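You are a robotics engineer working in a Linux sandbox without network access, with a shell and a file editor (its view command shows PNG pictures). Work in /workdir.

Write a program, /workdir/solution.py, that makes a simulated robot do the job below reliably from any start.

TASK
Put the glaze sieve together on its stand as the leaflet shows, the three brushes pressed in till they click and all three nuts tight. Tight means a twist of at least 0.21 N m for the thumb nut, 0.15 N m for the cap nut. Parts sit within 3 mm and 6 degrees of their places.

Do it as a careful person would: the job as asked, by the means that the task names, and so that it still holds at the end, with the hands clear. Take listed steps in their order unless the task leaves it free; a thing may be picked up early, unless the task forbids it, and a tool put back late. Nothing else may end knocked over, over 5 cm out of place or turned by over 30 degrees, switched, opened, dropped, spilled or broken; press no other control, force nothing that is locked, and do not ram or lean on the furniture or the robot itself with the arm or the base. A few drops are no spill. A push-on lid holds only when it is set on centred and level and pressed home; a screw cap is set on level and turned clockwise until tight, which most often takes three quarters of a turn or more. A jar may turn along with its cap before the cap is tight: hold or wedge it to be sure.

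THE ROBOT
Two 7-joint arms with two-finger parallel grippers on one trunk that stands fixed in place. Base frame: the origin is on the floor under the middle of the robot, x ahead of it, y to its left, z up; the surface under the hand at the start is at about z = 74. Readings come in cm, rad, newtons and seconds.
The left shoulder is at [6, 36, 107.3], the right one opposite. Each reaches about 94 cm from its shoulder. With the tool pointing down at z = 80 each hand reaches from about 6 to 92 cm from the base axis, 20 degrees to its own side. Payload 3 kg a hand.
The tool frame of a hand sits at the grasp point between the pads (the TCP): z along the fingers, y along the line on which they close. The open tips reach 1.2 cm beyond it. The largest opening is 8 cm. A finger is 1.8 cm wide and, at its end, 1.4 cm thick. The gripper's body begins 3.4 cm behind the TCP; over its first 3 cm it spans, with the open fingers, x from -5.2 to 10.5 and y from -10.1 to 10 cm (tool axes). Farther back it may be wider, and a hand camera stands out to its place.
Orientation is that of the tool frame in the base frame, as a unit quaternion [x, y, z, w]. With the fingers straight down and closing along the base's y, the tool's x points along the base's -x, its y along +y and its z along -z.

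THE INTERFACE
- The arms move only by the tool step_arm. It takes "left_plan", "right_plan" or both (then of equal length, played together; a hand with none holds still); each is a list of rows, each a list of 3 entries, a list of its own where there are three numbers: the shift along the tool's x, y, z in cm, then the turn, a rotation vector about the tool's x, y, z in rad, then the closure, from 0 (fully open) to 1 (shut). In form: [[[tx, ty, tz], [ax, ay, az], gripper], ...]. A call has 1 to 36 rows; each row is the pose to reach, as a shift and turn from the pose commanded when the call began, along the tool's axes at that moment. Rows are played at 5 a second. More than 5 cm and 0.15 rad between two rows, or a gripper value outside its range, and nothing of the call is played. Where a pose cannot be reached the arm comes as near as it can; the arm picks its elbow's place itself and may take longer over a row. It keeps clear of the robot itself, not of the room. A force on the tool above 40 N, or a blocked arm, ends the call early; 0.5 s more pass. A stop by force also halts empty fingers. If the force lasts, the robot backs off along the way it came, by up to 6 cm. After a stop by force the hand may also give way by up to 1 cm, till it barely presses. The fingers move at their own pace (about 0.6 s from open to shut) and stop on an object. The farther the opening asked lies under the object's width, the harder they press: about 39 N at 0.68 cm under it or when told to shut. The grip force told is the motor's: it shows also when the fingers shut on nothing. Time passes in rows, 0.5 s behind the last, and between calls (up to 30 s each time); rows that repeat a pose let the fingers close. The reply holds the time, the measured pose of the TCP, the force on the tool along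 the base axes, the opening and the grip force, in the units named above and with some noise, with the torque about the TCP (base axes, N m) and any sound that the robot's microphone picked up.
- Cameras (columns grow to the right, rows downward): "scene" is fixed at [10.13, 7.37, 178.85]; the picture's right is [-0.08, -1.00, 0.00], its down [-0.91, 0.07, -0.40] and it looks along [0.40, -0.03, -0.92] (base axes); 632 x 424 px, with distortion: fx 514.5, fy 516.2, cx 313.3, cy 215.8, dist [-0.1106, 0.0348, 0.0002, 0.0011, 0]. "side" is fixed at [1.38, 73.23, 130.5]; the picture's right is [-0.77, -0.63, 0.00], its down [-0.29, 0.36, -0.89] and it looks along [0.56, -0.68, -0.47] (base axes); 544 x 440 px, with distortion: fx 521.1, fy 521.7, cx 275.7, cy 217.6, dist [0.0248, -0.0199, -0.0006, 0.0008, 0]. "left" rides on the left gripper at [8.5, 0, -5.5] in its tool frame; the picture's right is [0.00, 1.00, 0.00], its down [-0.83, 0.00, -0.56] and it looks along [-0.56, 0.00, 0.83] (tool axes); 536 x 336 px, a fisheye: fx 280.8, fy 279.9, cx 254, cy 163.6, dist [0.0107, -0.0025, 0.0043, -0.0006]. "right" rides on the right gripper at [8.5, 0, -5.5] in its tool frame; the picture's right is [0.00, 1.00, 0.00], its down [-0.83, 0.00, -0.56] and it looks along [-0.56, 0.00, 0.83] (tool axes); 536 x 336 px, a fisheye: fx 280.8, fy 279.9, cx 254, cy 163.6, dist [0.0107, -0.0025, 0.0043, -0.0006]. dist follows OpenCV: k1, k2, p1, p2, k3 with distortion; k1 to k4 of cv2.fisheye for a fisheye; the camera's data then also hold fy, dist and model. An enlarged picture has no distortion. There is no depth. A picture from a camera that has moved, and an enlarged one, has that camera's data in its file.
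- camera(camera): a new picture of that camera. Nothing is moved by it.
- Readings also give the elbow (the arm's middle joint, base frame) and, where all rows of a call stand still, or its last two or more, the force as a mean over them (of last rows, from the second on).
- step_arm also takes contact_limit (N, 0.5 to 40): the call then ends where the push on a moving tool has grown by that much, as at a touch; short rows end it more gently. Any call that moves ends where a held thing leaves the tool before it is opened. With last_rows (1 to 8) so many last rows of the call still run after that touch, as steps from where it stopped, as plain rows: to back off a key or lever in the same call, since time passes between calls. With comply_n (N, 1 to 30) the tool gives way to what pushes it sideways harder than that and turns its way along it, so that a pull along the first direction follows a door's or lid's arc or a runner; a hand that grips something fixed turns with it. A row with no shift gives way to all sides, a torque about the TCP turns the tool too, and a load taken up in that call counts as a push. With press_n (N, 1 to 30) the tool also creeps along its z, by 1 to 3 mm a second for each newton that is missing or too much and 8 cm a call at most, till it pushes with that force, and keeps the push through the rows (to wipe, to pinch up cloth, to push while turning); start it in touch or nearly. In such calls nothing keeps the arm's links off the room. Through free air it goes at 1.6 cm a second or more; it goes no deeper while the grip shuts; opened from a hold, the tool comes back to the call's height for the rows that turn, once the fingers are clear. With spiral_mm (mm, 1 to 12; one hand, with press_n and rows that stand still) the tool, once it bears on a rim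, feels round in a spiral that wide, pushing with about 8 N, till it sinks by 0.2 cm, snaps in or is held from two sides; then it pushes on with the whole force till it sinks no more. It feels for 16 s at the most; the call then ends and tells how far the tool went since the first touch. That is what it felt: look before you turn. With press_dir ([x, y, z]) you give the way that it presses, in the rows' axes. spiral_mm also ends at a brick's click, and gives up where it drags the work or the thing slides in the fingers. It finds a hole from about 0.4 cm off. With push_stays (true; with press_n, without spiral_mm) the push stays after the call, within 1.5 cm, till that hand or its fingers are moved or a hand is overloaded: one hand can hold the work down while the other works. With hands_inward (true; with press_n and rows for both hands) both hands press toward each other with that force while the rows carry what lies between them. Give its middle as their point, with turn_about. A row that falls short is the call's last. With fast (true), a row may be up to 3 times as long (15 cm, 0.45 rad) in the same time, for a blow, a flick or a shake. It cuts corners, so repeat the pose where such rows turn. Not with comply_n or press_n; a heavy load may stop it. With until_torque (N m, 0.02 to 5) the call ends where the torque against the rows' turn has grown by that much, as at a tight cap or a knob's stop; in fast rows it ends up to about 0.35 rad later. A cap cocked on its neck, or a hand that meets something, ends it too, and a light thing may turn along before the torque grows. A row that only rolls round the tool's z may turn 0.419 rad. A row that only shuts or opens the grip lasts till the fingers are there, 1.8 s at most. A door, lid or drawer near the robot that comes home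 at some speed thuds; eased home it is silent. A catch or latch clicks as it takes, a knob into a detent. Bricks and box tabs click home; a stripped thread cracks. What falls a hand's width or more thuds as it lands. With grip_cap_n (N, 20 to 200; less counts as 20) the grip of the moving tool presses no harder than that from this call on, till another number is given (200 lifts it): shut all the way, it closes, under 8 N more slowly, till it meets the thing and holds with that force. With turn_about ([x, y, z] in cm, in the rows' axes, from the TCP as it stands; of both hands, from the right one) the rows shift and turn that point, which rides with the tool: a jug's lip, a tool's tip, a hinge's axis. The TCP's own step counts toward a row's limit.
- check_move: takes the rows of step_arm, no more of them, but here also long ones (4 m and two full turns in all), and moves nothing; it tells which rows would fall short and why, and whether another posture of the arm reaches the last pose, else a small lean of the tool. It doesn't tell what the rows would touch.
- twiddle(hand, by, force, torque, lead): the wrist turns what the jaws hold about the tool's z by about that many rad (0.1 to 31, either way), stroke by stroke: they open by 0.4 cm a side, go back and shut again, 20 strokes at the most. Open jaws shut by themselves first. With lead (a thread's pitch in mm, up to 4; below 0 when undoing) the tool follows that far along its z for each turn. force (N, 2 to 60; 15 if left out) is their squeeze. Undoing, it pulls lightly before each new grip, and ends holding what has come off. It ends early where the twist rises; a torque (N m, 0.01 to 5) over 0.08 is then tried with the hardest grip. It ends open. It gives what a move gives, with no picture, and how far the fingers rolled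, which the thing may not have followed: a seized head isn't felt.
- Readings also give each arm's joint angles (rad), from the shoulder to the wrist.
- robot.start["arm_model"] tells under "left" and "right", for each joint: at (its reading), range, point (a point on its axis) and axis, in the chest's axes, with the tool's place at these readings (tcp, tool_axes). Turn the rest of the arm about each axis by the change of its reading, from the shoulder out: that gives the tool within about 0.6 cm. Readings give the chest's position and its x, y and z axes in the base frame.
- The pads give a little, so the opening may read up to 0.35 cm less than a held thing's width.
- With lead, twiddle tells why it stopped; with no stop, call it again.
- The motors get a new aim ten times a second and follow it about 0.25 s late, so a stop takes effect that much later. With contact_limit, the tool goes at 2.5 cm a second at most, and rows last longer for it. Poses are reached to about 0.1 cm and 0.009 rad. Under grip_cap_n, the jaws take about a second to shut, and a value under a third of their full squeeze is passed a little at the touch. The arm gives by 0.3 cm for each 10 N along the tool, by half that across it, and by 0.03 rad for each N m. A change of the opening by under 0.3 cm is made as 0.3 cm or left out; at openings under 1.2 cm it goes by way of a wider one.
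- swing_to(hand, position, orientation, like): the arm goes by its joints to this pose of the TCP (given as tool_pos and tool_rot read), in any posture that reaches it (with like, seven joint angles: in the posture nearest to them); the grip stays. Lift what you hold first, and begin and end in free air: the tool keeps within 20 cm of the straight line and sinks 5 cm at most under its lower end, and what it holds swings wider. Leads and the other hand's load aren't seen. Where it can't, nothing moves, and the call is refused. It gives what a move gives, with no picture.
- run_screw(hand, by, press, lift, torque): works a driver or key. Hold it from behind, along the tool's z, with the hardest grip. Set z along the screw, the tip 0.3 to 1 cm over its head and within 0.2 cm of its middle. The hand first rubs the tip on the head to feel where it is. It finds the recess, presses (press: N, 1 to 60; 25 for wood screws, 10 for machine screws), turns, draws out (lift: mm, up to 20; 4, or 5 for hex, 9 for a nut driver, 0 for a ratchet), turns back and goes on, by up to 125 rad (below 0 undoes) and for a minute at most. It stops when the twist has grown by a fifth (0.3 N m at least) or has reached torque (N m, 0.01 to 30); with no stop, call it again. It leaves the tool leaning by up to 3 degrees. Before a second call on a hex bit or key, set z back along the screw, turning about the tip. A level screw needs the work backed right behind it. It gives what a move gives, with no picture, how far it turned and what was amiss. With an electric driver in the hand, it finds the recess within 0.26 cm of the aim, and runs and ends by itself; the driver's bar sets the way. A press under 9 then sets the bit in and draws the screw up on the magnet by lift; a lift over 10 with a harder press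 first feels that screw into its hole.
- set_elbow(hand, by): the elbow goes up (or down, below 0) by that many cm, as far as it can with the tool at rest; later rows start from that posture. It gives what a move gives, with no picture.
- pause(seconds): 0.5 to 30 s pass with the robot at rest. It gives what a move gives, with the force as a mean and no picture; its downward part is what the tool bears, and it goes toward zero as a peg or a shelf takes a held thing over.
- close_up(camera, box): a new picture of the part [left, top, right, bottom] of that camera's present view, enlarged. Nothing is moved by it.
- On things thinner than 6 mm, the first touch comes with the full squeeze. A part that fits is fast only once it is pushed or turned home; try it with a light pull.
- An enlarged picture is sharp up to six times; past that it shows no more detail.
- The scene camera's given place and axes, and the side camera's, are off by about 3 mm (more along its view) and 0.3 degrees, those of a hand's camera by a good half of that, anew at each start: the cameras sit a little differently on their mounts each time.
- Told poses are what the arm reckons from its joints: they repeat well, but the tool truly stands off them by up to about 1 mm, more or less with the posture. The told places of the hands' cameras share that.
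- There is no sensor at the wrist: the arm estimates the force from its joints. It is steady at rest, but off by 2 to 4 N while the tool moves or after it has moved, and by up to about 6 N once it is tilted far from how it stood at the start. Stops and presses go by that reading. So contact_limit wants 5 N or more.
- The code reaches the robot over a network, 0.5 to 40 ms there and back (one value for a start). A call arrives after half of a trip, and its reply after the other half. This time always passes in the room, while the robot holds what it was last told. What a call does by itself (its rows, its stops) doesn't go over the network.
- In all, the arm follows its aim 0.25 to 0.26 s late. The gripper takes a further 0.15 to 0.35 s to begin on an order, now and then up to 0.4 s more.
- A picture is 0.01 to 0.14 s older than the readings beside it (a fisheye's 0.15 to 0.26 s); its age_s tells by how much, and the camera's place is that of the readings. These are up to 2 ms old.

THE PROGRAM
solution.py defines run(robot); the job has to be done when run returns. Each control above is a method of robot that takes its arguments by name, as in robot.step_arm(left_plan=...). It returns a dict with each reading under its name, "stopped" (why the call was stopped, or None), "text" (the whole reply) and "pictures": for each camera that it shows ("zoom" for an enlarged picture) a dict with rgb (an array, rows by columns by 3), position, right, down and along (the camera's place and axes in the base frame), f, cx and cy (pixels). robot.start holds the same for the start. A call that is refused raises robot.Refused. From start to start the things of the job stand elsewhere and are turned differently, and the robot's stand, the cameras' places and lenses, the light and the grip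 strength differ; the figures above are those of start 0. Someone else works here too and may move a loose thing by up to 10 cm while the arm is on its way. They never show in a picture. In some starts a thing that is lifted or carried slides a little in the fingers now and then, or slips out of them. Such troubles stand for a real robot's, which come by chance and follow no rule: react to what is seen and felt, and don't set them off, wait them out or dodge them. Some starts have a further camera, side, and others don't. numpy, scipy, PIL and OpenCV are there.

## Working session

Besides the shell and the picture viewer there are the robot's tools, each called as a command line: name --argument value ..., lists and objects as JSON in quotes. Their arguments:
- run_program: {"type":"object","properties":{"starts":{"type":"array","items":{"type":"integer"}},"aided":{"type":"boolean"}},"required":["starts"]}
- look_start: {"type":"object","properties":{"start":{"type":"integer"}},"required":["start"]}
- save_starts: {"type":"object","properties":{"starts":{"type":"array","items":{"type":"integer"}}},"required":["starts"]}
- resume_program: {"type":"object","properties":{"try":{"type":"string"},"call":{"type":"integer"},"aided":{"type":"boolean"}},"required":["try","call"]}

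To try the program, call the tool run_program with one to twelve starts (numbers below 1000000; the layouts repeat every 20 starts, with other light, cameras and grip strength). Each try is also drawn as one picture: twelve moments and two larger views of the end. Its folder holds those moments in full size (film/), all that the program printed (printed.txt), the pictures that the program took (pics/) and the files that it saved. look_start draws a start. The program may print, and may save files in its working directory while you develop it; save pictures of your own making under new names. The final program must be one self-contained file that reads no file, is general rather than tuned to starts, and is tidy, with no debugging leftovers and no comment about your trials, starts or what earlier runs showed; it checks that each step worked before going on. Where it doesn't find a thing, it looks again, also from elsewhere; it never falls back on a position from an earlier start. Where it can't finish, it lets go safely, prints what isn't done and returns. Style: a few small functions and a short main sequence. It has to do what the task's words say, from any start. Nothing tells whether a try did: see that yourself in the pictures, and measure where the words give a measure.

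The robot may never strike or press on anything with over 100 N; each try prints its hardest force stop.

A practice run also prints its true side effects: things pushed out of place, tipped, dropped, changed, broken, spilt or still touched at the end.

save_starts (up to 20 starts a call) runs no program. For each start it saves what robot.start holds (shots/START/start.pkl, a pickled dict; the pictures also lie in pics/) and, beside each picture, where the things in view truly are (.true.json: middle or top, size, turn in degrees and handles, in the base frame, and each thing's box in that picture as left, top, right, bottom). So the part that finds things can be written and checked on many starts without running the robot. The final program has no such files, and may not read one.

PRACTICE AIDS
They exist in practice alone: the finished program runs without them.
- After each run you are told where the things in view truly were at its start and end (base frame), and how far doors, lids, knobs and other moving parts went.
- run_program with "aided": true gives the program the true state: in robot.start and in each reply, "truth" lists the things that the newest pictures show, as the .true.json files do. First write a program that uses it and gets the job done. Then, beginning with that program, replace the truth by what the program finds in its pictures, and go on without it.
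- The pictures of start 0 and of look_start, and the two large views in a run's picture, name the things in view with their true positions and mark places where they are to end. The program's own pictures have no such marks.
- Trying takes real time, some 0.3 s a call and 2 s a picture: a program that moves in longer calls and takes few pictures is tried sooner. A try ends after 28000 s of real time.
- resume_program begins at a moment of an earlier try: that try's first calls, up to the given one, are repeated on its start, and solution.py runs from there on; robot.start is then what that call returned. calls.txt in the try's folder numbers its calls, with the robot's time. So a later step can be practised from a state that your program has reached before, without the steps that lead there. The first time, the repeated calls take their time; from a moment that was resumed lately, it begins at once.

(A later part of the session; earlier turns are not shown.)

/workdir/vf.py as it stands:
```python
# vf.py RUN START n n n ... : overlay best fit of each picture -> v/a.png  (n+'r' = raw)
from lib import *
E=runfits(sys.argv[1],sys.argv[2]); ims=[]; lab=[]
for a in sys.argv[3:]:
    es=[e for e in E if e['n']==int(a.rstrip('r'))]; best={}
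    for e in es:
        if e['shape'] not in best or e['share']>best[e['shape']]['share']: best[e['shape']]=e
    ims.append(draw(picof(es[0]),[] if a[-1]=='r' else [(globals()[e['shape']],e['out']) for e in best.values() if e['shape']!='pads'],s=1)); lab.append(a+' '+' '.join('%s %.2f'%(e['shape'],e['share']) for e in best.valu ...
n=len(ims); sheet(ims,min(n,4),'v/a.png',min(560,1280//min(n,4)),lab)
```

```bash
cd /workdir && OMP_NUM_THREADS=1 python3 vf.py 044 500 87 88 90 91 92 93 102 103; W=200 ./lg 044 500 '' 20; cat src/a_geo.py
```

```text
 7 11 elbow right [35.02, -54.97, 109.97] [-0.22 -0.69 -0.31]
 47 11 fit find_fixture p001 STAND 0.69 [50.64 7.65 74. ] y6.5 t0.0 d [-0.16 -0.15 0. ] 
 49 11 fit find_fixture p002 STAND 0.42 [49.21 7.61 74. ] y-2.2 t0.0 d [ 0.01 -0.19 0. ] 
 69 11 fit find_fixture p003 LEAFLET 0.65 [73.48 10.58 74. ] y5.3 t0.0 d [ 0.14 -0.18 0. ] 
 70 11 fit find_fixture p004 LEAFLET 0.55 [72.52 20.77 74. ] y5.4 t0.0 d [-0.21 -0.19 0. ] 
 71 11 fit find_fixture p005 LEAFLET 0.62 [73.12 10.59 74. ] y5.0 t0.0 d [ 0.58 -0.17 0. ] 
 73 25 fit calibrate p006 pads 0.62 [ 34.92 54.83 110.45] y-0.0 t180.0 d [-0.1 -0.13 0.47] 
 75 28 fit calibrate p007 pads 0.65 [ 34.89 -55.15 110.13] y-0.0 t180.0 d [-0.12 -0.17 0.15] 
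 82 36 fit measure_stand p008 STAND 0.75 [50.59 7.97 74. ] y6.2 t0.0 d [-0.05 0.32 0. ] 
 227 42 get_ready ok
 227 42 === MOUNT screen call 63
 249 42 in_reach plan_to_seat 150 screen 1.4 left [ 35. 27. 77. -40. 0. -10.] [ 51. 8. 84. -54. 0. -10.]
 260 83 recognise p044 screen r2 0.52 [35.03 27.38 74. ] y0.0 t0.0
 265 86 recognise p045 screen r11 0.68 [34.98 27.36 74. ] y0.0 t0.0
 265 86 look_at ok 0.03
 269 94 pick_up ok
 278 105 fit aim p046 SCREEN 0.80 [50.62 8.01 82.72] y-13.5 t0.4 d [-0. 0.07 0.16] ERR [ 0.02 -0. 0.12] y82 t0
 279 105 fit find_seat p046 STAND 0.69 [50.6 8.01 74. ] y6.1 t0.0 d [0.02 0.03 0. ] 
 279 105 aim goal [ 50.62 8. 83.6 -53.6 -0.28 -10.24] held [0.58 0.01 3.14]
 282 107 fit aim p047 SCREEN 0.82 [50.61 8. 81.67] y-13.5 t0.3 d [-0.02 -0.01 -0.06] ERR [0.01 0.01 0.17] y82 t0
"""Assembles the glaze sieve on its stand, in the order of the leaflet.

Lengths are in cm and angles in degrees; a pose is a 4x4 matrix. Every thing is described by one
solid model, which serves to find it in pictures, to tell what hides what, and to keep the hands clear.
"""
from collections import Counter
from contextlib import suppress
from dataclasses import dataclass, replace
from functools import lru_cache, partial
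from itertools import combinations, islice, permutations, product
from operator import attrgetter, itemgetter

import cv2
import numpy as np
from numpy.linalg import inv, norm
from scipy.spatial import ConvexHull
from scipy.spatial.transform import Rotation

TABLE = 74.0
first, by_cost = itemgetter(0), attrgetter("cost")


class Trouble(Exception):
    """A step did not work."""


# ---------------------------------------------------------------- poses

def pose(at=(0, 0, 0), yaw=0.0, tilt=0.0, spin=0.0):
    """A frame at a point, turned about z, then about its own y, then about its own z."""
    frame = np.eye(4)
    frame[:3, :3] = Rotation.from_euler("ZYZ", [yaw, tilt, spin], degrees=True).as_matrix()
    frame[:3, 3] = at
    return frame


def moved(frame, points):
    return np.asarray(points, float) @ frame[:3, :3].T + frame[:3, 3]


def raised(frame, height):
    return pose((0, 0, height)) @ frame


def on_table(point):
    return np.array([point[0], point[1], TABLE])


def gap(a, b):
    return norm(a[:3, 3] - b[:3, 3])


def unit(v):
    return v / (norm(v, axis=-1, keepdims=True) + 1e-12)


def heading(yaw):
    return np.array([np.cos(np.radians(yaw)), np.sin(np.radians(yaw)), 0.0])


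def bearing(v):
    return np.degrees(np.arctan2(v[1], v[0]))


def yaw_of(frame):
    return bearing(frame[:3, 1]) - 90


def tilt_of(frame):
    return np.degrees(np.arccos(np.clip(frame[2, 2], -1, 1)))


def wrap(angle, period=360):
    return (angle + period / 2) % period - period / 2


# ---------------------------------------------------------------- solids

class Round:
    """An upright cylinder or cone (r may be a pair: below, above). A cut is open above, and below at the foot."""

    def __init__(self, z0, z1, r, colour=None, at=(0, 0), cut=False):
        self.z, self.r = np.array([z0, z1], float), np.broadcast_to(r, 2).astype(float)
        self.at, self.colour, self.cut = np.array([*at, 0.0]), colour, cut
        self.bottom, self.top = (z0 or -3, z1 + 3) if cut else (z0, z1)

    def distance(self, p):
        radius = np.interp(p[..., 2], self.z, self.r)
        side = np.hypot(p[..., 0] - self.at[0], p[..., 1] - self.at[1]) - radius
        ends = np.maximum(self.bottom - p[..., 2], p[..., 2] - self.top)
        return np.where((side > 0) & (ends > 0), np.hypot(side, ends), np.maximum(side, ends))

    def ring(self, z, r, step):
        a = np.linspace(0, 2 * np.pi, int(2 * np.pi * r / step) + 4, endpoint=False)
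        out = np.c_[np.cos(a), np.sin(a), 0 * a]
        return self.at + r * out + (0, 0, z), np.cross((0, 0, 1), out)

    def edges(self, step, eye):
        """Points and directions of the two rims and of the two outlines seen from the eye."""
        lines = [self.ring(z, r, step) for z, r in zip(self.z, self.r)]
        away = eye - self.at - (0, 0, self.z[0])
        reach = self.r[0] + np.diff(self.r)[0] / np.diff(self.z)[0] * away[2]
        if abs(reach) < norm(away[:2]) and not self.cut:
            half = np.degrees(np.arccos(reach / norm(away[:2])))
            for out in (heading(bearing(away) - half), heading(bearing(away) + half)):
                lines.append(line(*(self.at + r * out + (0, 0, z) for z, r in zip(self.z, self.r)), step))
        return lines

    def surface(self, step):
        outline = [(0, self.z[0]), *zip(self.r, self.z), (0, self.z[1])]
        rings = [p for a, b in zip(outline, outline[1:])
                 for p in np.linspace(a, b, int(norm(np.subtract(a, b)) / step) + 2)]
        return np.vstack([self.ring(z, r, step)[0] for r, z in rings])


class Hull:
    """The convex solid round some corners. A cut goes right through along z."""

    def __init__(self, corners, colour=None, cut=False):
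        self.hull, self.colour, self.cut = ConvexHull(corners), colour, cut
        planes = np.unique(self.hull.equations.round(6), axis=0)
        self.planes = planes[planes[:, 2] == 0] if cut else planes

    def distance(self, p):
        return (p @ self.planes[:, :3].T + self.planes[:, 3]).max(axis=-1)

    def edges(self, step, eye):
        hull = self.hull
        return [line(*hull.points[np.delete(face, k)], step)
                for i, face in enumerate(hull.simplices) for k, j in enumerate(hull.neighbors[i])
                if i < j and hull.equations[i, :3] @ hull.equations[j, :3] < 0.6]

    def surface(self, step):
        points = []
        for corners in self.hull.points[self.hull.simplices]:
            n = int(norm(corners - np.roll(corners, 1, axis=0), axis=1).max() / step) + 1
            points.append(np.array([(i, j, n - i - j) for i in range(n + 1) for j in range(n + 1 - i)]) @ corners / n)
        return np.vstack(points)


def line(a, b, step):
    n = int(norm(b - a) / step) + 1
    return a + np.outer((np.arange(n) + 0.5) / n, b - a), np.tile(unit(b - a), (n, 1))


def box(x, y, z, colour=None, cut=False):
    return Hull(list(product(x, y, z)), colour, cut)


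def both(a):
    return -a, a


class Shape:
    """Solids that are added or cut away in their order."""

    def __init__(self, *solids):
        self.solids = solids
        self.colour = next((solid.colour for solid in solids if solid.colour), None)
        self.low, self.high = self.surface().min(axis=0), self.surface().max(axis=0)
        self.middle = (self.low + self.high) / 2
        self.radius = norm(self.surface() - self.middle, axis=1).max()

    def __contains__(self, piece):
        return set(piece.solids) <= set(self.solids)

    def distance(self, p):
        d = np.full(p.shape[:-1], 99.0)
        for solid in self.solids:
            d = np.maximum(d, -solid.distance(p)) if solid.cut else np.minimum(d, solid.distance(p))
        return d

    def edges(self, step, eye):
        lines = [edge for solid in self.solids for edge in solid.edges(step, eye)]
        points, directions = (np.vstack(column) for column in zip(*lines))
        keep = thinned(points, step / 4)
        keep = keep[abs(self.distance(points[keep])) < 0.02]
        return points[keep], directions[keep]

    @lru_cache(maxsize=None)
    def surface(self, step=0.5, colour=None):
        points = np.vstack([s.surface(step) for s in self.solids if colour in (None, s.colour)])
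        points = points[abs(self.distance(points)) < 0.02]
        return points[thinned(points, step / 2)]


def thinned(points, step):
    return np.unique(np.round(points / step), axis=0, return_index=True)[1]


# ---------------------------------------------------------------- the things

POST = 9.7
RING_OUT = 3.3
KNOB = 5.2
RINGS = [RING_OUT * heading(a)[:2] for a in (0, 120, 240)]

STAND = Shape(
    Round(5.6, 7, 7.6, "green"), box(both(2), both(11.1), (5.6, 7), "green"),
    Round(6.4, 7, 6.2, cut=True), Round(0, 6.4, 5.3, cut=True), Round(0, 4.6, (3.2, 6.25)),
    *(solid for side in both(1) for solid in (
        box(both(5.5), (8.6 * side, 12 * side), (0, 0.6), "green"),
        box(both(2), (8.9 * side, 11.1 * side), (0.6, 5.6), "green"),
        Round(7, 13, 0.8, at=(0, POST * side)), Round(13, 15.45, 0.4, at=(0, POST * side)),
        Round(15.45, 15.6, (0.4, 0.3), at=(0, POST * side)))))
SCREEN = Shape(
    Round(0, 1.3, 6.1), Round(1.3, 1.4, (6.1, 6.0)), Round(0.4, 1.4, 5.3, "yellow", cut=True),
    Round(0.4, 1.8, 1.1), Round(1.8, 3.4, 0.6), Round(3.4, 3.6, (0.6, 0.45)))
SQUARE = Shape(
    box(both(0.49), both(0.49), (7.5, 8.35)),
    Hull([(x, y, z) for half, z in ((0.49, 8.35), (0.34, 8.6)) for x, y in product(both(half), repeat=2)]),
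    Round(8.6, 9.58, 0.29), Round(9.58, 9.7, (0.29, 0.2)))
ROTOR = Shape(
    *(Round(0, 0.7, 1.68, "orange", at) for at in RINGS), *(Round(0, 0.7, 1.17, at=at, cut=True) for at in RINGS),
    Round(0, 2.45, 1.2, "orange"), Round(2.45, 2.75, (1.2, 0.85), "orange"), Round(2.75, 7.5, 0.7), *SQUARE.solids)
BRUSH = Shape(
    Round(0, 1.05, (1.0, 1.05)), Round(1.05, 1.95, 1.1), Round(1.95, 3.2, 1.4, "blue"),
    Round(3.2, 3.35, (1.4, 1.25), "blue"))
HOPPER = Shape(
    Round(0, 1.4, 6.6, "white"), Round(1.4, 6, (6.6, 7.8), "white"),
    Round(0, 1.4, 6.2, "white", cut=True), Round(1.4, 6, (6.2, 7.4), "white", cut=True))
BRIDGE = Shape(
    box(both(11.2), both(1.7), (0, 1.2), "white"), Round(0, 1.2, 1.13, cut=True),
    *(Round(0, 1.2, 0.5, at=(x, 0), cut=True) for x in both(POST)))
BUSH = Shape(
    Round(0, 0.17, (0.92, 1.07), "yellow"), Round(0.17, 1.2, 1.07, "yellow"), Round(1.2, 2.2, 1.5, "yellow"),
    Round(0, 2.2, 0.76, cut=True))
NUT = Shape(Round(0, 0.42, 0.8, "black"), Round(0.42, 1.5, 1.48, "black"), Round(0, 1.5, 0.4, cut=True))
CRANK = Shape(
    Hull([(x, side * y, z) for x, y in ((-1.15, 0.8), (-0.7, 1.15), (5.7, 0.9), (6.25, 0.5))
          for side in both(1) for z in (0, 1.2)], "red"),
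    box(both(0.54), both(0.54), (0, 1.2), cut=True), Round(1.2, 4.1, 0.85, at=(KNOB, 0)),
    Round(4.1, 4.6, (0.85, 0.6), at=(KNOB, 0)))
CAP = Shape(Round(0, 0.42, 0.8, "yellow"), Round(0, 0.42, 0.32, cut=True), Round(0.42, 1.7, 1.27, "yellow"))

# What rises over the stand once a part is on.
OUTLINES = {"rotor": Shape(Round(8, 18, 0.8)), "hopper": Shape(Round(7, 13, 7.8)),
            "bridge": Shape(box(both(1.7), both(11.2), (13, 15.8))), "crank": Shape(Round(15.7, 20.3, 6.2))}


def panel(across, up):
    """The wedge under a rectangle of the leaflet's sloping face."""
    face = moved(pose(tilt=-55), list(product(up, across, [0])))
    return Hull(np.r_[face, face * (1, 1, 0)])


LEAFLET = Shape(panel(both(21), (0, 29.7)), panel(both(10.25), (0.7, 26.3)), panel((0, 20.5), (0.7, 26.3)),
                panel(both(20.5), (9.2, 17.8)))


def pads(width):
    return Shape(*(box(both(0.9), (side * width / 2, side * (width / 2 + 0.94)), (-0.47, 1.01)) for side in both(1)))


@lru_cache(maxsize=None)
def gripper(width):
    """A hand with this opening, in its tool frame."""
    def finger(side):
        def section(z, half, inner, outer):
            return [(x, side * (width / 2 + y), z) for x in both(half) for y in (inner, outer)]
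        return (Hull(section(1.15, 0.9, 0, 1.45) + section(-0.8, 0.9, 0, 1.45)),
                Hull(section(-0.8, 0.9, 0.7, 1.45) + section(-2.5, 1.05, 1.7, 2.6)),
                Hull(section(-2.5, 1.05, 1.0, 2.6) + section(-3.4, 1.05, 1.0, 2.6)))

    def profile(outline, half):
        return Hull([(x, y, z) for x, z in outline for y in both(half)])

    return Shape(
        *finger(-1), *finger(1),
        profile([(side * x, z) for x, z in ((2.05, -3.4), (2.6, -8), (3.15, -9.3), (3.15, -11.3)) for side in both(1)], 10.2),
        Round(-26, -11.2, 4.6), box(both(3.3), (0, 9.2), (-15, -11.3)), box((-5.2, -2.8), both(1.25), (-8.2, -4.6)),
        profile([(9.3, -4.8), (10.9, -7), (8.9, -8.4), (7.2, -6.3)], 1.3),
        profile([(2.6, -8.9), (2.9, -9.9), (8.2, -7.9), (7.8, -6.8)], 0.5))


HAND_CAMERA = (8.5, 0, -5.5)
WRIST = Shape(Round(-5.8, 9, 5.4), Round(9, 13.3, (5.4, 4.4)), box((0, 20), both(5.4), (-5.8, 12)))


def distance_to(things, points, most=2.0):
    """How far each point lies from the nearest of the things, given as (shape, pose)."""
    flat = points.reshape(-1, 3)
    nearest = np.full(len(flat), most)
    for shape, frame in things:
        local = moved(inv(frame), flat)
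        near = (abs(local - shape.middle) < shape.high - shape.middle + most).all(axis=1)
        if near.any():
            nearest[near] = np.minimum(nearest[near], shape.distance(local[near]))
    return nearest.reshape(points.shape[:-1])


@dataclass(eq=False)
class Grip:
    """A pose of the hand in a part's frame. Only a fitting grip serves to set the part in."""
    hand: np.ndarray
    width: float
    cost: float
    fitting: bool

    @property
    def opening(self):
        return max(self.width + 1.2, 2.2)


LEANS = (-35, -27, -20, -10, 0, 10, 20, 27, 35, 45, 55)


def grips(width, tips, leans=LEANS, x=0.0, yaws=(0,), cost=0.0, fitting=True):
    """Grips that lean about the line of closing, with the finger tips this high over the part's foot."""
    return [Grip(pose((x, 0, tips + heading(abs(lean)) @ (1.15, 0.9, 0)), yaw, 180 + lean),
                 width, cost + abs(lean) / 15, fitting) for lean in leans for yaw in yaws]


def sideways(plain):
    """The same grips with the hand tipped toward one finger, for tight places."""
    return [Grip(grip.hand @ pose(yaw=90, tilt=roll, spin=-90), grip.width, grip.cost + 4, False)
            for grip in plain for roll in both(8)]


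def by_waist(width, height, x=0.0, yaws=(0,)):
    """Grips for a toppled part that close across its axis."""
    return [Grip(pose((x, 0, height), yaw, tilt) @ pose((0, 0, -0.3)), width, 2, False)
            for yaw in yaws for tilt in range(-125, 126, 10)]


def by_ends(length, x=0.0, yaws=(0,)):
    """Grips for a toppled part that close along its axis."""
    return [Grip(pose((x, 0, length / 2), yaw, 90, spin) @ pose((0, 0, -0.3)), length, 5, False)
            for yaw in yaws for spin in both(90)]


def small_grips(width, tips, waist, length):
    plain = grips(width, tips) + by_ends(length)
    return plain + sideways(plain) + by_waist(width, waist)


@dataclass(eq=False)
class Kind:
    name: str
    shape: Shape
    period: int     # it looks the same when turned by so much; 0 if it is round
    seat: float     # the height of its foot over the table once it is set in
    rise: float     # how far above that it begins to go in
    grips: list
    toppled: tuple  # the other ways in which it can lie, as (tilt, spin)
    slack: float = 0.22  # how much higher it may stand when it is let go

    def alike(self, frame):
        return [frame @ pose(yaw=spin) for spin in range(0, 360, self.period or 10)]

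    def lying(self, yaw, tilt=0, spin=0):
        """Its pose when it rests on z = 0 with its middle over the origin."""
        turn = pose(yaw=yaw, tilt=tilt, spin=spin)
        x, y, _ = moved(turn, self.shape.middle)
        return pose((-x, -y, -moved(turn, self.shape.surface())[:, 2].min())) @ turn

    def turns(self, tilt=0, spin=0):
        period = 360 if tilt % 180 else self.period
        return [self.lying(yaw, tilt, spin) for yaw in np.arange(0, period or 1, 35 / self.shape.radius)]


ROUND = range(0, 360, 10)
ON_SIDE_OR_HEAD = ((90, 0), (180, 0))
KINDS = {kind.name: kind for kind in (
    Kind("screen", SCREEN, 0, 6.4, 0.6, grips(1.15, 2.05, (-20, -10, 0, 10, 20, 30)), ()),
    Kind("rotor", ROTOR, 120, 8.2, 1.8,
         grips(1.35, 5.7, LEANS[:-2], yaws=ROUND[:12]) + by_waist(1.35, 5.4, yaws=[60]), ((108.6, 60),)),
    Kind("brush", BRUSH, 0, 6.95, 1.95, small_grips(2.7, 2.2, 2.6, 3.3), ((78, 0), *ON_SIDE_OR_HEAD), slack=0.55),
    Kind("hopper", HOPPER, 0, 7.0, 0.8, grips(0.4, 4.5, (-45, 45, 55), 7.5, both(90)), ()),
    Kind("bridge", BRIDGE, 180, 13.0, 2.6, grips(3.4, 0.2, [35], 1) + grips(3.4, 0.2, [-24], -1.6, cost=2), ()),
    Kind("bush", BUSH, 0, 13.0, 4.9, small_grips(2.95, 1.35, 1.7, 2.2), ((68, 0), *ON_SIDE_OR_HEAD), slack=0.95),
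    Kind("thumb nut", NUT, 0, 15.0, 0.6, small_grips(2.9, 0.3, 0.9, 1.45), ON_SIDE_OR_HEAD),
    Kind("crank", CRANK, 360, 15.7, 2.2,
         grips(2.15, 0.2, (-20, -10, 0, 10), 0.6) + grips(1.7, 2.5, x=KNOB, yaws=ROUND, fitting=False)
         + by_waist(1.7, 3.2, KNOB, both(90)) + by_ends(1.2, 1.8, ROUND), ((90, 90), (90, -90))),
    Kind("cap nut", CAP, 0, 17.4, 0.5, small_grips(2.5, 0.4, 1.0, 1.8), ON_SIDE_OR_HEAD))}
```

View /workdir/v/a.png

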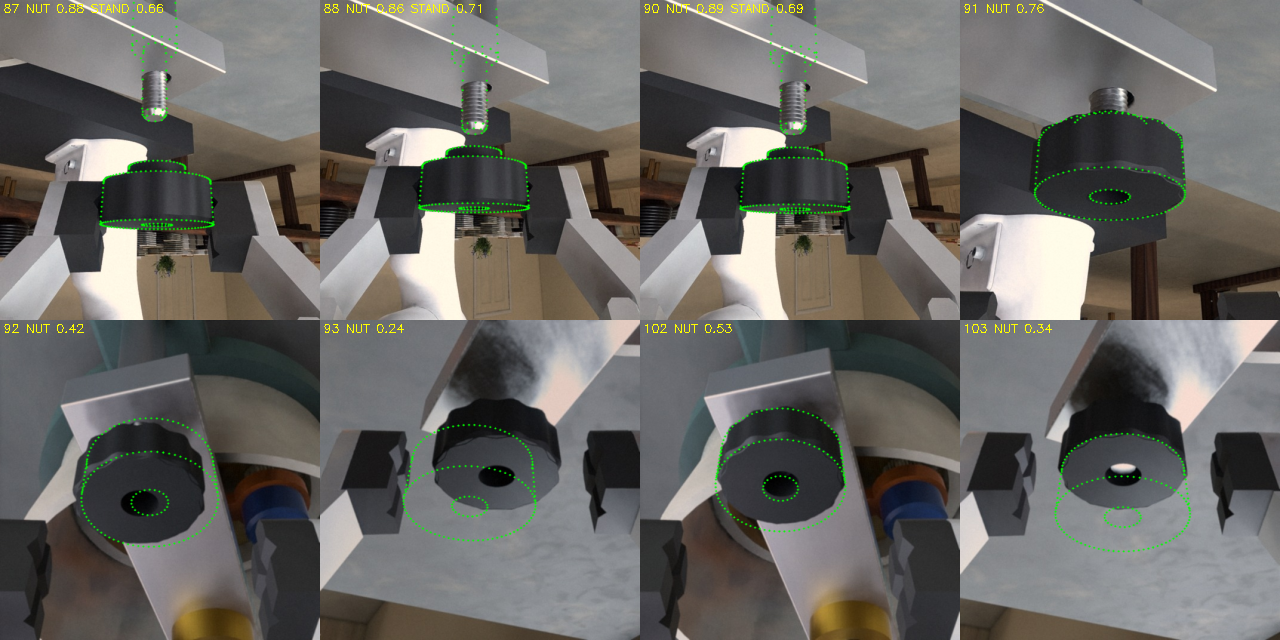

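```bash
cd /workdir && cat src/b_vision.py src/c_arm.py; sed -n 322,396p src/d_job.py
```

```text
# ---------------------------------------------------------------- seeing

CELL = 0.2
SURE = 0.55
HUES = {"red": (358, 10, 0.2), "orange": (20, 10, 0.25), "yellow": (44, 14, 0.2), "green": (183, 25, 0.06),
        "blue": (220, 15, 0.2)}


class Picture:
    """A camera picture that can be read at points of the room."""

    def __init__(self, data, correction=pose(), tint=1):
        self.data, self.eye = data, moved(correction, data["position"])
        self.axes = np.array([data["right"], data["down"], data["along"]]) @ correction[:3, :3].T
        self.rgb = np.float32(data["rgb"] / tint)
        self.size = np.array(self.rgb.shape[1::-1])

    def project(self, points):
        data, seen = self.data, (points - self.eye) @ self.axes.T
        flat = seen[..., :2] / np.maximum(seen[..., 2:], 0.05)
        if "dist" in data:
            r, k = norm(flat, axis=-1, keepdims=True) + 1e-9, data["dist"]
            t = np.arctan(r) if data.get("model") == "fisheye" else np.minimum(r, 1.5)
            flat = flat / r * t * (1 + k[0] * t ** 2 + k[1] * t ** 4)
        return flat * (data["f"], data.get("fy", data["f"])) + (data["cx"], data["cy"])

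    def grain(self, point):
        """The size of a pixel at that point."""
        return max((point - self.eye) @ self.axes[2], 1) / self.data["f"]

    def colours(self, grid, blur):
        smooth = cv2.GaussianBlur(self.rgb, (0, 0), blur)
        return cv2.remap(smooth, np.float32(self.project(grid)), None, cv2.INTER_LINEAR, borderMode=cv2.BORDER_REPLICATE)

    def box(self, point, radius):
        """The part of the picture that shows a ball round that point."""
        middle, half = self.project(point), radius / norm(point - self.eye) * self.data["f"]
        corners = np.clip([middle - half, middle + half], 0, self.size)
        if np.ptp(corners, axis=0).min() < 10:
            raise Trouble("it is out of sight")
        return corners.ravel().tolist()

    def frames(self, points):
        return (abs(self.project(points) - self.size / 2) < self.size / 2 - 3).all(axis=-1)

    def unhidden(self, points, things, depth=20):
        steps = np.r_[0.1, np.arange(0.25, depth, max(0.3, depth / 70))]
        steps = np.minimum(steps, norm(self.eye - points, axis=1, keepdims=True) - 2)
        rays = points[:, None] + steps[..., None] * unit(self.eye - points)[:, None]
        return distance_to(things, rays, 0.1).min(axis=1, initial=1) > -0.02


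def colour_cast(data):
    """How a camera tints the grey table."""
    picture, spots = Picture(data), np.array(list(product(range(36, 80, 2), range(-46, 47, 2), [TABLE])))
    grey = np.median(picture.colours(spots[None, picture.frames(spots)], 1)[0], axis=0)
    return grey / grey.mean()


def likeness(rgb, colour):
    """How much each pixel is of that colour, from 0 to 1."""
    hue, saturation, value = cv2.split(cv2.cvtColor(rgb, cv2.COLOR_RGB2HSV))
    if colour in HUES:
        middle, width, least = HUES[colour]
        return np.exp(-(wrap(hue - middle) / width) ** 4) * np.clip(saturation / least - 1, 0, 1)
    around = cv2.morphologyEx(value, cv2.MORPH_CLOSE if colour == "black" else cv2.MORPH_OPEN, np.ones((25, 25)))
    return np.clip(abs(np.log((value + 1) / (around + 1))) * 6 - 0.6, 0, 1) * (saturation * value < 0.25 * value + 5)


def edge_field(rgb):
    """Edges as complex numbers: twice the angle of their normal, with a length of up to 1."""
    light = np.log(rgb + 25)
    light -= 0.8 * cv2.GaussianBlur(light, (0, 0), 2)
    slope = (cv2.Sobel(light, -1, 1, 0) + 1j * cv2.Sobel(light, -1, 0, 1)) / 8
    return (slope ** 2).sum(axis=2) / ((abs(slope) ** 2).sum(axis=2) + 0.05 ** 2)


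def match_map(picture, shape, turns, centre, half):
    """For the places round a centre: how well the shape matches there, and in which of its turns."""
    level = centre[2] + moved(turns[0], shape.middle)[2]
    depth = picture.eye[2] - level

    def flattened(points):
        on_level = picture.eye + (points - picture.eye) * depth / (picture.eye[2] - points[:, 2:])
        return (on_level - centre)[:, :2] / CELL

    def cues(frame):
        def shown(points):
            return picture.unhidden(moved(frame, points), [(shape, frame)], 2 * shape.radius)
        points, directions = shape.edges(0.25 * shape.radius ** 0.6, moved(inv(frame), picture.eye))
        keep = shown(points)
        at, ahead = (flattened(moved(frame, p[keep])) for p in (points, points + directions / 100))
        yield "edge", at, -(unit(ahead - at) @ (1, -1j)) ** 2 / len(at)
        if shape.colour:
            points = shape.surface(0.6 * shape.radius ** 0.5, shape.colour)
            at = flattened(moved(frame, points[shown(points)]))
            yield "colour", at, np.full(len(at), 1 / max(len(at), 1))

    templates = [list(cues(pose(centre) @ turn)) for turn in turns]
    margin = int(max(abs(at).max(initial=0) for template in templates for _, at, _ in template)) + 2
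    span = np.arange(-half - margin, half + margin + 1) * CELL
    grid = np.dstack([*np.meshgrid(span + centre[0], span + centre[1]), np.full((len(span),) * 2, level)])
    rgb = picture.colours(grid, np.clip(0.6 * CELL / picture.grain(centre), 0.4, 8))
    maps = {"edge": edge_field(rgb), "colour": likeness(rgb, shape.colour)}

    def response(cue, at, weights):
        column, row = np.rint(at).astype(int).T + margin
        windows = np.lib.stride_tricks.sliding_window_view(maps[cue], (2 * half + 1,) * 2)
        found = np.tensordot(weights.astype(maps[cue].dtype), windows[row, column], 1).real
        return found if cue == "edge" else np.interp(found, (0, 0.6), (0.7 if shape.colour == "white" else 0.1, 1))

    scores = np.array([np.prod([response(*cue) for cue in template], axis=0) for template in templates])
    return scores.max(axis=0), scores.argmax(axis=0)


def scan(picture, shape, turns, centre, reach):
    """The likeliest poses of a shape that stands within reach of a centre, the best first."""
    tiles = int(np.ceil(reach / (norm(picture.eye - centre) * min(0.2, 0.5 / shape.middle[2]))))
    half, found = int(reach / tiles / CELL) + 1, []
    for x, y in product(np.arange(1 - tiles, tiles, 2) * reach / tiles, repeat=2):
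        tile = centre + np.array((x, y, 0))
        if tiles == 1 or picture.frames(tile + half * CELL * np.array(list(product((-1, 0, 1), (-1, 0, 1), [0])))).any():
            score, turn = match_map(picture, shape, turns, tile, half)
            for row, column in np.argwhere((score > 0.08) & (score == cv2.dilate(score, np.ones((7, 7))))):
                place = tile + CELL * np.array((column - half, row - half, 0))
                found.append((score[row, column], pose(place) @ turns[turn[row, column]]))
    return sorted(found, key=first, reverse=True)


def candidates(picture, shape, turns, centre, reach, others):
    """The results of a scan that are neither inside other things nor mostly hidden by them."""
    for match, frame in scan(picture, shape, turns, centre, reach):
        if distance_to(others, moved(frame, shape.middle)) > 0.85:
            if picture.unhidden(moved(frame, shape.surface(shape.radius / 2)), others, 35).mean() > 0.35:
                yield match, frame


def edge_marks(picture, shape, frame, others, reach):
    """The shape's visible edge points, the direction across each, and the picture's edges along that."""
    grain = max(picture.grain(moved(frame, shape.middle)), 0.012)
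    points, along = shape.edges(0.1 * shape.radius ** 0.5, moved(inv(frame), picture.eye))
    points, along = moved(frame, points), along @ frame[:3, :3].T
    across = np.cross(along, unit(points - picture.eye))
    keep = picture.frames(points) & (norm(across, axis=1) > 0.3)
    keep[keep] = picture.unhidden(points[keep], [(shape, frame), *others])
    if keep.sum() < 12:
        raise Trouble("it is out of sight")
    points, along, across = points[keep], along[keep], unit(across[keep])
    offsets = np.arange(-reach - 4 * grain, reach + 4 * grain, grain / 2)
    grid = points[:, None] + offsets[:, None] * across[:, None]
    light = np.log(25 + sum(picture.colours(grid + k * grain * along[:, None], 0.8) for k in (-2, 0, 2)) / 3)
    slope = norm(np.gradient(light, axis=1), axis=2)
    peaks = slope * (slope == cv2.dilate(slope, np.ones((1, 7))))
    best = np.argsort(-peaks, axis=1)[:, :6]
    strength = np.take_along_axis(peaks, best, axis=1) ** 2
    return points, across, offsets[best], strength / (strength + 0.015 ** 2), max(1.3 * grain, 0.03)


def fit(picture, shape, frame, spread, others=(), pivot=None):
    """Lays the shape's edges on the picture's. Gives the pose and the share of the edges that were found.

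    The spread tells how far off the pose may be: along and about the pivot's x, y and z.
    """
    pivot = pose(frame[:3, 3]) if pivot is None else pivot
    sigma = np.r_[spread[:3], np.radians(spread[3:])]
    reach = 2 * (sigma[:3].max() + sigma[3:].max() * shape.radius) + 0.1

    def changed(change):
        step = pose(change[:3] * sigma[:3])
        step[:3, :3] = Rotation.from_rotvec(change[3:] * sigma[3:]).as_matrix()
        return pivot @ step @ inv(pivot) @ frame

    change, trials = np.zeros(6), np.r_[np.zeros((1, 6)), np.random.default_rng(0).normal(size=(40, 6))]
    for scale in (1, 0.2):
        points, across, offsets, strength, blur = edge_marks(picture, shape, changed(change), others, reach * scale + 0.05)
        lever = np.c_[across @ pivot[:3, :3], np.cross(points - pivot[:3, 3], across) @ pivot[:3, :3]] * sigma
        offsets = offsets + (lever @ change)[:, None]
        guesses, trust = change + trials * scale, 40 / blur ** 2 / len(points)
        for width in np.r_[np.geomspace(max(reach * scale / 5, blur), blur, 7), blur, blur]:
            miss = offsets - (guesses @ lever.T)[..., None]
            match = strength * np.exp(-0.5 * (miss / width) ** 2)
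            miss, match = np.take_along_axis(miss, match.argmax(axis=2)[..., None], 2), match.max(axis=2)
            weighted = trust * match[:, None] * lever.T
            guesses = guesses + np.linalg.solve(weighted @ lever + np.eye(6), weighted @ miss - guesses[..., None])[..., 0]
        winner = np.argmax(match.mean(axis=1) - (guesses ** 2).sum(axis=1) / 120)
        change = guesses[winner]
    return changed(change), match[winner].mean()


def best_fit(picture, shape, frames, spread, others=()):
    return max((fit(picture, shape, frame, spread, others) for frame in frames), key=itemgetter(1))


def fit_leaning(picture, shape, frame, others):
    """Fits a part that has come to rest with one side on another thing."""
    for _ in range(3):
        frame, share = fit(picture, shape, frame, (0.3, 0.3, 0, 12, 12, 5), others)
        ray = picture.eye - frame[:3, 3]
        frame = pose(ray / ray[2] * (TABLE - moved(frame, shape.surface())[:, 2].min())) @ frame
    return frame, share


def readings_of(picture, kind, rest, centre, reach, others):
    """The ways to read a picture as a part that rests so: how sure each is, and its pose."""
    on_side = rest[0] % 180
    spread = (0.15, 0.15, 0, 0, 0, 15 / kind.shape.radius if kind.period or on_side else 0)
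    for turns in np.array_split(kind.turns(*rest), 6 if on_side else 1):
        for match, frame in islice(candidates(picture, kind.shape, turns, centre, reach, others), 1 if on_side else 2):
            with suppress(Trouble):
                if match > 0.18 or not on_side:
                    frame, share = fit(picture, kind.shape, frame, spread, others)
                    yield max((match + 2 * share) / 3, share - 0.07) - 0.03 * any(rest), frame


def recognise(picture, kind, guess, reach, others, fallen=True):
    """How surely a part of this kind lies within reach of a guessed pose, from 0 to 1, and its pose."""
    def merit(reading):
        """A nut on its head shows all the edges of an upright one, and a few faint ones more."""
        sure, frame = reading
        return sure + (tilt_of(frame) > 135) * (0.15 if tilt_of(guess) > 135 else 0.07)

    centre, best = on_table(moved(guess, kind.shape.middle)), (0, guess)
    for rest in ((0, 0), *kind.toppled * fallen):
        if best[0] < 0.72 or rest[0] == 180:
            best = max([best, *readings_of(picture, kind, rest, centre, reach, others)], key=merit)
    if fallen and kind.shape.radius > 4 and 0.3 < best[0] < SURE:
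        for start in (guess, best[1]):
            with suppress(Trouble):
                frame, share = fit_leaning(picture, kind.shape, start, others)
                if tilt_of(frame) > 5 and share > 0.62:
                    return SURE + 0.01, frame
    return best


# ---------------------------------------------------------------- the arms

class Skyline:
    """The height of the things over each spot: a hand that stays above it can come and go straight up."""
    CELL, SIZE = 0.2, 1200
    MARGINS = {1.6: 0, 0.8: 1, 0.4: 3}

    def __init__(self, things):
        top = np.full((self.SIZE, self.SIZE), TABLE, np.float32)
        for shape, frame in things:
            points = moved(frame, shape.surface())
            np.maximum.at(top, self.index(points), points[:, 2])
        self.tops = {margin: cv2.dilate(top, cv2.getStructuringElement(
            cv2.MORPH_ELLIPSE, (2 * round(margin / self.CELL) + 1,) * 2)) for margin in self.MARGINS}

    def index(self, points):
        return tuple(np.clip(np.rint(points[:, :2] / self.CELL + self.SIZE / 2), 0, self.SIZE - 1).astype(int).T)

    def room(self, points, margin=1.6):
        """How far the points could sink, with a margin to all sides."""
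        return (points[:, 2] - self.tops[margin][self.index(points)]).min()

    def tightness(self, points):
        return next((cost for margin, cost in self.MARGINS.items() if self.room(points, margin) > 0.08), np.inf)


class Arm:
    def __init__(self, robot, side, readings, sounds):
        self.robot, self.side, self.readings, self.sounds = robot, side, readings, sounds
        self.sign = 1 if side == "left" else -1
        self.shoulder = np.array([6, 36 * self.sign, 107.3])
        self.home = pose((35, 55 * self.sign, 110), 0, 180)
        self.lens, self.lens_frame = robot.camera(camera=side)["pictures"][side], self.frame
        self.correction, self.tint = pose(), colour_cast(self.lens)
        self.closure = float(np.clip(1 - self.width / 8, 0, 1))
        self.load, self.held, self.least_width = None, None, 0

    @property
    def frame(self):
        frame = pose(self.readings[self.side + "_tool_pos"])
        frame[:3, :3] = Rotation.from_quat(self.readings[self.side + "_tool_rot"]).as_matrix()
        return frame

    @property
    def width(self):
        return self.readings[self.side + "_width"]

    @property
    def body(self):
        return gripper(round(self.width, 1)), self.frame

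    def call(self, control, **arguments):
        try:
            reply = getattr(self.robot, control)(**arguments)
        except self.robot.Refused as refusal:
            raise Trouble(f"the {self.side} arm refused a move ({refusal})") from refusal
        self.readings.update(reply)
        self.sounds += [line for line in reply["text"].splitlines() if line.startswith("heard")]
        return reply

    def twist(self, place, yaw):
        """How far the wrist is turned from the middle of its range."""
        return wrap(yaw - bearing(place - self.shoulder) + 45 * self.sign)

    def upright(self, place, twist=0):
        """The pose with the fingers straight down and the wrist turned so far from the middle of its range."""
        return pose(place, twist - self.twist(place, 0), 180)

    def coordinates(self, frame):
        """A hand pose as x, y, z, yaw, roll and lean, with the yaw inside the wrist's range."""
        place = frame[:3, 3]
        yaw, roll, tilt = Rotation.from_matrix(frame[:3, :3]).as_euler("ZXY", degrees=True)
        return np.r_[place, self.twist(place, yaw) - self.twist(place, 0), roll, wrap(tilt - 180)]

    def strain(self, frame):
        """How awkward a hand pose is for this arm."""
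        twist = abs(self.twist(frame[:3, 3], yaw_of(frame)))
        wrist, forearm, _ = self.wrist_joint(frame)
        stretch = norm(wrist - self.shoulder)
        if twist > 152 or stretch > 70:
            return np.inf
        straightness = np.interp(forearm @ frame[:3, 2], (0.9, 1), (0, 3 * (stretch > 50)))
        crossing = max(0, -self.sign * bearing(wrist - self.shoulder) - 45)
        ahead, aside, _ = moved(pose(yaw=-bearing(forearm)), frame[:3, 2] - forearm)
        bent_back = max(0, ahead + 0.15 - 2 * abs(aside))
        return ((twist / 130) ** 2 + max(0, stretch - 53, 34 - stretch) ** 2 / 65 + straightness + (crossing / 8) ** 2
                + 8 * bent_back)

    def wrist_joint(self, frame):
        """For a hand pose: where the wrist is, and the directions of the forearm and of the wrist's axle."""
        way = moved(frame, (0, 0, -20.7)) - self.shoulder
        forearm = pose(yaw=bearing(way), tilt=108 - norm(way[:2]))[:3, 0]
        axle = unit(np.cross(forearm, frame[:3, 2]))
        return self.shoulder + way + 8.8 * np.cross(axle, frame[:3, 2]), forearm, axle

    def wrist(self, frame):
        """Points on the wrist and the forearm for a hand pose; they stand out toward the other arm."""
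        middle, forearm, axle = self.wrist_joint(frame)
        return middle - WRIST.surface(1.5) @ [forearm, np.cross(axle, forearm), axle * self.sign]

    def line(self, start, goal, step=4.0, turn=7.0):
        a, b = self.coordinates(start), self.coordinates(goal)
        count = int(max(norm((b - a)[:3]) / step, abs(b - a)[3:].sum() / turn)) + 1
        way = np.linspace(a, b, count + 1)[1:]
        frames = np.array([pose(place) for place in way[:, :3]])
        frames[:, :3, :3] = Rotation.from_euler("ZXY", way[:, 3:] + (0, 0, 180), degrees=True).as_matrix()
        return list(frames)

    def plan(self, frames):
        rows, last = [], np.zeros(3)
        for step in inv(self.frame) @ np.array(frames):
            turn = Rotation.from_matrix(step[:3, :3]).as_rotvec()
            last = turn + unit(turn) * 2 * np.pi * round((last - turn) @ unit(turn) / (2 * np.pi))
            rows.append([step[:3, 3].tolist(), last.tolist(), self.closure])
        return {self.side + "_plan": rows}

    def reaches(self, *goals):
        frames = [f for a, b in zip((self.frame, *goals), goals) for f in self.line(a, b, 20, 30)]
        with suppress(self.robot.Refused):
            return "fall short" not in self.robot.check_move(**self.plan(frames))["text"]

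    def follow(self, frames, **options):
        """Goes through the poses. Tells whether the hand got to the last one without being stopped."""
        for start in range(0, len(frames), 36):
            stretch = frames[start:start + 36]
            reply = self.call("step_arm", **self.plan(stretch), **options)
            if self.load and ("left the tool" in reply["text"] or self.width < self.least_width):
                name, self.load = self.load.name, None
                raise Trouble(f"the {name} slipped out of the fingers")
            if reply["stopped"] or "out of reach" in reply["text"] and gap(self.frame, stretch[-1]) > 1.5:
                return False
        return True

    def move(self, *goals, step=4.0, **options):
        frames = [f for a, b in zip((self.frame, *goals), goals) for f in self.line(a, b, step)]
        if not self.follow(frames, **options) or gap(self.frame, goals[-1]) > 1.5:
            raise Trouble(f"the {self.side} hand was held up on its way")

    def creep(self, goal):
        self.move(goal, step=0.5, contact_limit=12)

    def settle(self, goal):
        self.creep(goal)
        for _ in range(5):
            miss = (goal - self.frame)[:3, 3]
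            if norm(miss * (1, 1, 0.4)) > 0.05:
                self.follow([pose(0.6 * miss) @ self.frame])

    def lower(self, depth, force):
        """Pushes down, with this force at the most, and lets the push off."""
        goal = raised(self.frame, -depth)
        if self.follow(self.line(self.frame, goal, 0.15), contact_limit=force):
            self.follow([raised(self.frame, self.frame[2, 3] - goal[2, 3])])

    def feel_in(self):
        """Pushes down while it feels round for the way in."""
        self.follow([self.frame] * 10, press_n=9, spiral_mm=3, press_dir=(-self.frame[2, :3]).tolist())

    def travel(self, goal, sky):
        """Goes over the skyline to the goal, or to a pose straight above it."""
        points = self.body[0].surface()
        if self.load:
            points = np.r_[points, moved(self.held, self.load.shape.surface())]
        way = [self.frame, *self.line(self.frame, goal, 1.5 if self.load else 2.5)]
        heights = [f[2, 3] + (1.5 if self.load else 3) - sky.room(np.r_[moved(f, points), self.wrist(f)]) for f in way]
        heights[0], heights[-1] = max(heights[0], way[0][2, 3]), max(heights[-1], goal[2, 3])
        heights = [max(heights[max(i - 1, 0):i + 2]) for i in range(len(way))]
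        heights = np.minimum(np.maximum.accumulate(heights), np.maximum.accumulate(heights[::-1])[::-1])
        way = [raised(f, height - f[2, 3]) for f, height in zip(way, heights)]
        for stretch, step in ((way[:1], 1.5), (way[1:], 3)):
            self.move(*stretch, step=step)
            self.raise_elbow()

    def raise_elbow(self):
        """Undoes the elbow's drift to the side, which brings the forearm down and the shoulder to its stop."""
        aside = heading(bearing(self.wrist_joint(self.frame)[0] - self.shoulder) + 90)
        if abs((self.readings[self.side + "_elbow"] - self.shoulder) @ aside) > 7:
            self.call("set_elbow", hand=self.side, by=30)

    def swing_home(self):
        """Gets the arm out of a posture from which it can't go straight."""
        self.follow(self.line(self.frame, raised(self.frame, (self.home - self.frame)[2, 3]), 2))
        self.call("swing_to", hand=self.side, position=self.home[:3, 3].tolist(), orientation=[0, 1, 0, 0],
                  like=self.robot.start[self.side + "_joint angles"])

    def open(self, width):
        self.load, self.closure = None, 1 - width / 8
        self.follow([self.frame] * 3)

    def grasp(self, kind, part, width):
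        self.closure = 1
        self.follow([self.frame] * 4)
        if abs(self.width - width) > 0.3 + 0.05 * width:
            raise Trouble(f"the fingers missed the {kind.name}")
        self.load, self.held, self.least_width = kind, inv(self.frame) @ part, self.width / 2

    def view(self, point=None, radius=0):
        """A picture from the hand's camera: all of it, or enlarged round a point."""
        self.call("pause", seconds=0.5)
        if point is None:
            data = self.robot.camera(camera=self.side)["pictures"][self.side]
        else:
            part = Picture(self.lens, self.frame @ inv(self.lens_frame)).box(point, radius)
            data = self.robot.close_up(camera=self.side, box=part)["pictures"]["zoom"]
        return Picture(data, self.frame @ self.correction @ inv(self.frame), self.tint)

    def calibrate(self):
        """Learns how the camera sits on its mount from where it sees the finger pads."""
        for width in (4.5, 6, 3):
            self.open(width)
            picture = self.view(self.frame[:3, 3], width / 2 + 2.5)
            seen, share = fit(picture, pads(self.width), self.frame, (0.2,) * 3 + (0.15,) * 3, pivot=pose(picture.eye))
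            if share > 0.55:
                self.correction = inv(seen) @ self.frame
                return
        raise Trouble(f"the {self.side} camera does not show the fingers")


def stand_down(bench, arm, place):
    """Leaves the held part on the table."""
    def height(hand):
        return min(moved(hand @ arm.held, arm.load.shape.surface())[:, 2].min(),
                   moved(hand, arm.body[0].surface())[:, 2].min() - 0.2) - TABLE
    bench.bring(arm, raised(place, max(1.2 - height(place), 1)))
    arm.lower(height(arm.frame) + 0.1, 7)
    bench.loose.append(let_go(arm, arm.width + 1.4))
    look_at(bench, arm, bench.loose[-1])


def plan_to_slide(bench, part, seat):
    """A plan to draw a flat part over the table, under the finger tips, to where a hand can take it."""
    kind, sky, plans = part.kind, bench.sky(part), []
    sole = kind.shape.surface()[kind.shape.surface()[:, 2] < 0.1] + (0, 0, 0.2)
    for shift in sorted(product(range(-36, 37, 3), range(-6, 7, 2), [0]), key=norm)[1:]:
        way = [part.frame @ pose(at) for at in np.linspace(0, shift, int(norm(shift) / 2) + 2)]
        if len(plans) > 12 or gap(way[-1], bench.stand) > 42 or any(sky.room(moved(f, sole), 0.8) < 0 for f in way):
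            continue
        onward = ways_to_carry(bench, sky, Part(kind, way[-1]), kind.alike(seat), True)
        for grip in grips(2, kind.shape.high[2], (-20, 0, 20), yaws=range(0, 360, 15)) if onward else ():
            options = [{arm: cost for cost, arm, _ in hand_options(bench, sky, [f], grip)} for f in way]
            plans += [Plan(max(costs[arm] for costs in options) + grip.cost + 2 * onward[0].cost + norm(shift) / 6,
                           part, arm, grip, way[0] @ grip.hand, way[-1] @ grip.hand)
                      for arm in bench.arms if all(arm in costs for costs in options)]
    return in_reach(bench, sorted(plans, key=by_cost))


def slide(bench, plan):
    arm, part = plan.arm, plan.part
    arm.open(plan.grip.opening)
    bench.bring(arm, raised(plan.pick, 2))
    if look_at(bench, arm, part) < 1:
        arm.lower(2.2, 6)
        arm.follow(arm.line(arm.frame, raised(plan.place, (arm.frame - plan.place)[2, 3]), 0.7),
                   press_n=7, press_dir=(-arm.frame[2, :3]).tolist())
        part.frame = pose((arm.frame - plan.pick)[:3, 3] * (1, 1, 0)) @ part.frame
        arm.move(raised(arm.frame, 4), step=1)
        look_at(bench, arm, part)


def restand(bench, plan):
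    if pick_up(bench, plan):
        stand_down(bench, plan.arm, plan.place)


def fetch(bench, name, seat):
    """Ends with such a part in a hand, in a grip that serves to set it in."""
    def any_plan(planner, *more):
        parts = sorted((part for part in bench.loose if part.kind.name == name), key=lambda part: gap(part.frame, seat))
        return next(filter(None, (planner(bench, part, *more) for part in parts)), None)

    if all(part.kind.name != name for part in bench.loose):
        raise Trouble(f"the {name} is nowhere to be seen")
    for _ in range(10):
        if plan := any_plan(plan_to_seat, seat):
            if pick_up(bench, plan):
                return plan
        elif plan := any_plan(plan_to_open_spot, seat):
            restand(bench, plan)
        elif name == "bridge" and (plan := any_plan(plan_to_slide, seat)):
            slide(bench, plan)
        elif plan := any_plan(plan_to_make_room):
            restand(bench, plan)
        else:
            break
    raise Trouble(f"no hand can get at the {name}")


def bring_forward(bench):
    """Stands in the open those small parts that no hand could get at once the sieve has grown."""
    for part in [part for part in bench.loose if part.kind.shape.radius < 5]:
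        earlier = PARTS[:PARTS.index(part.kind.name)]
```

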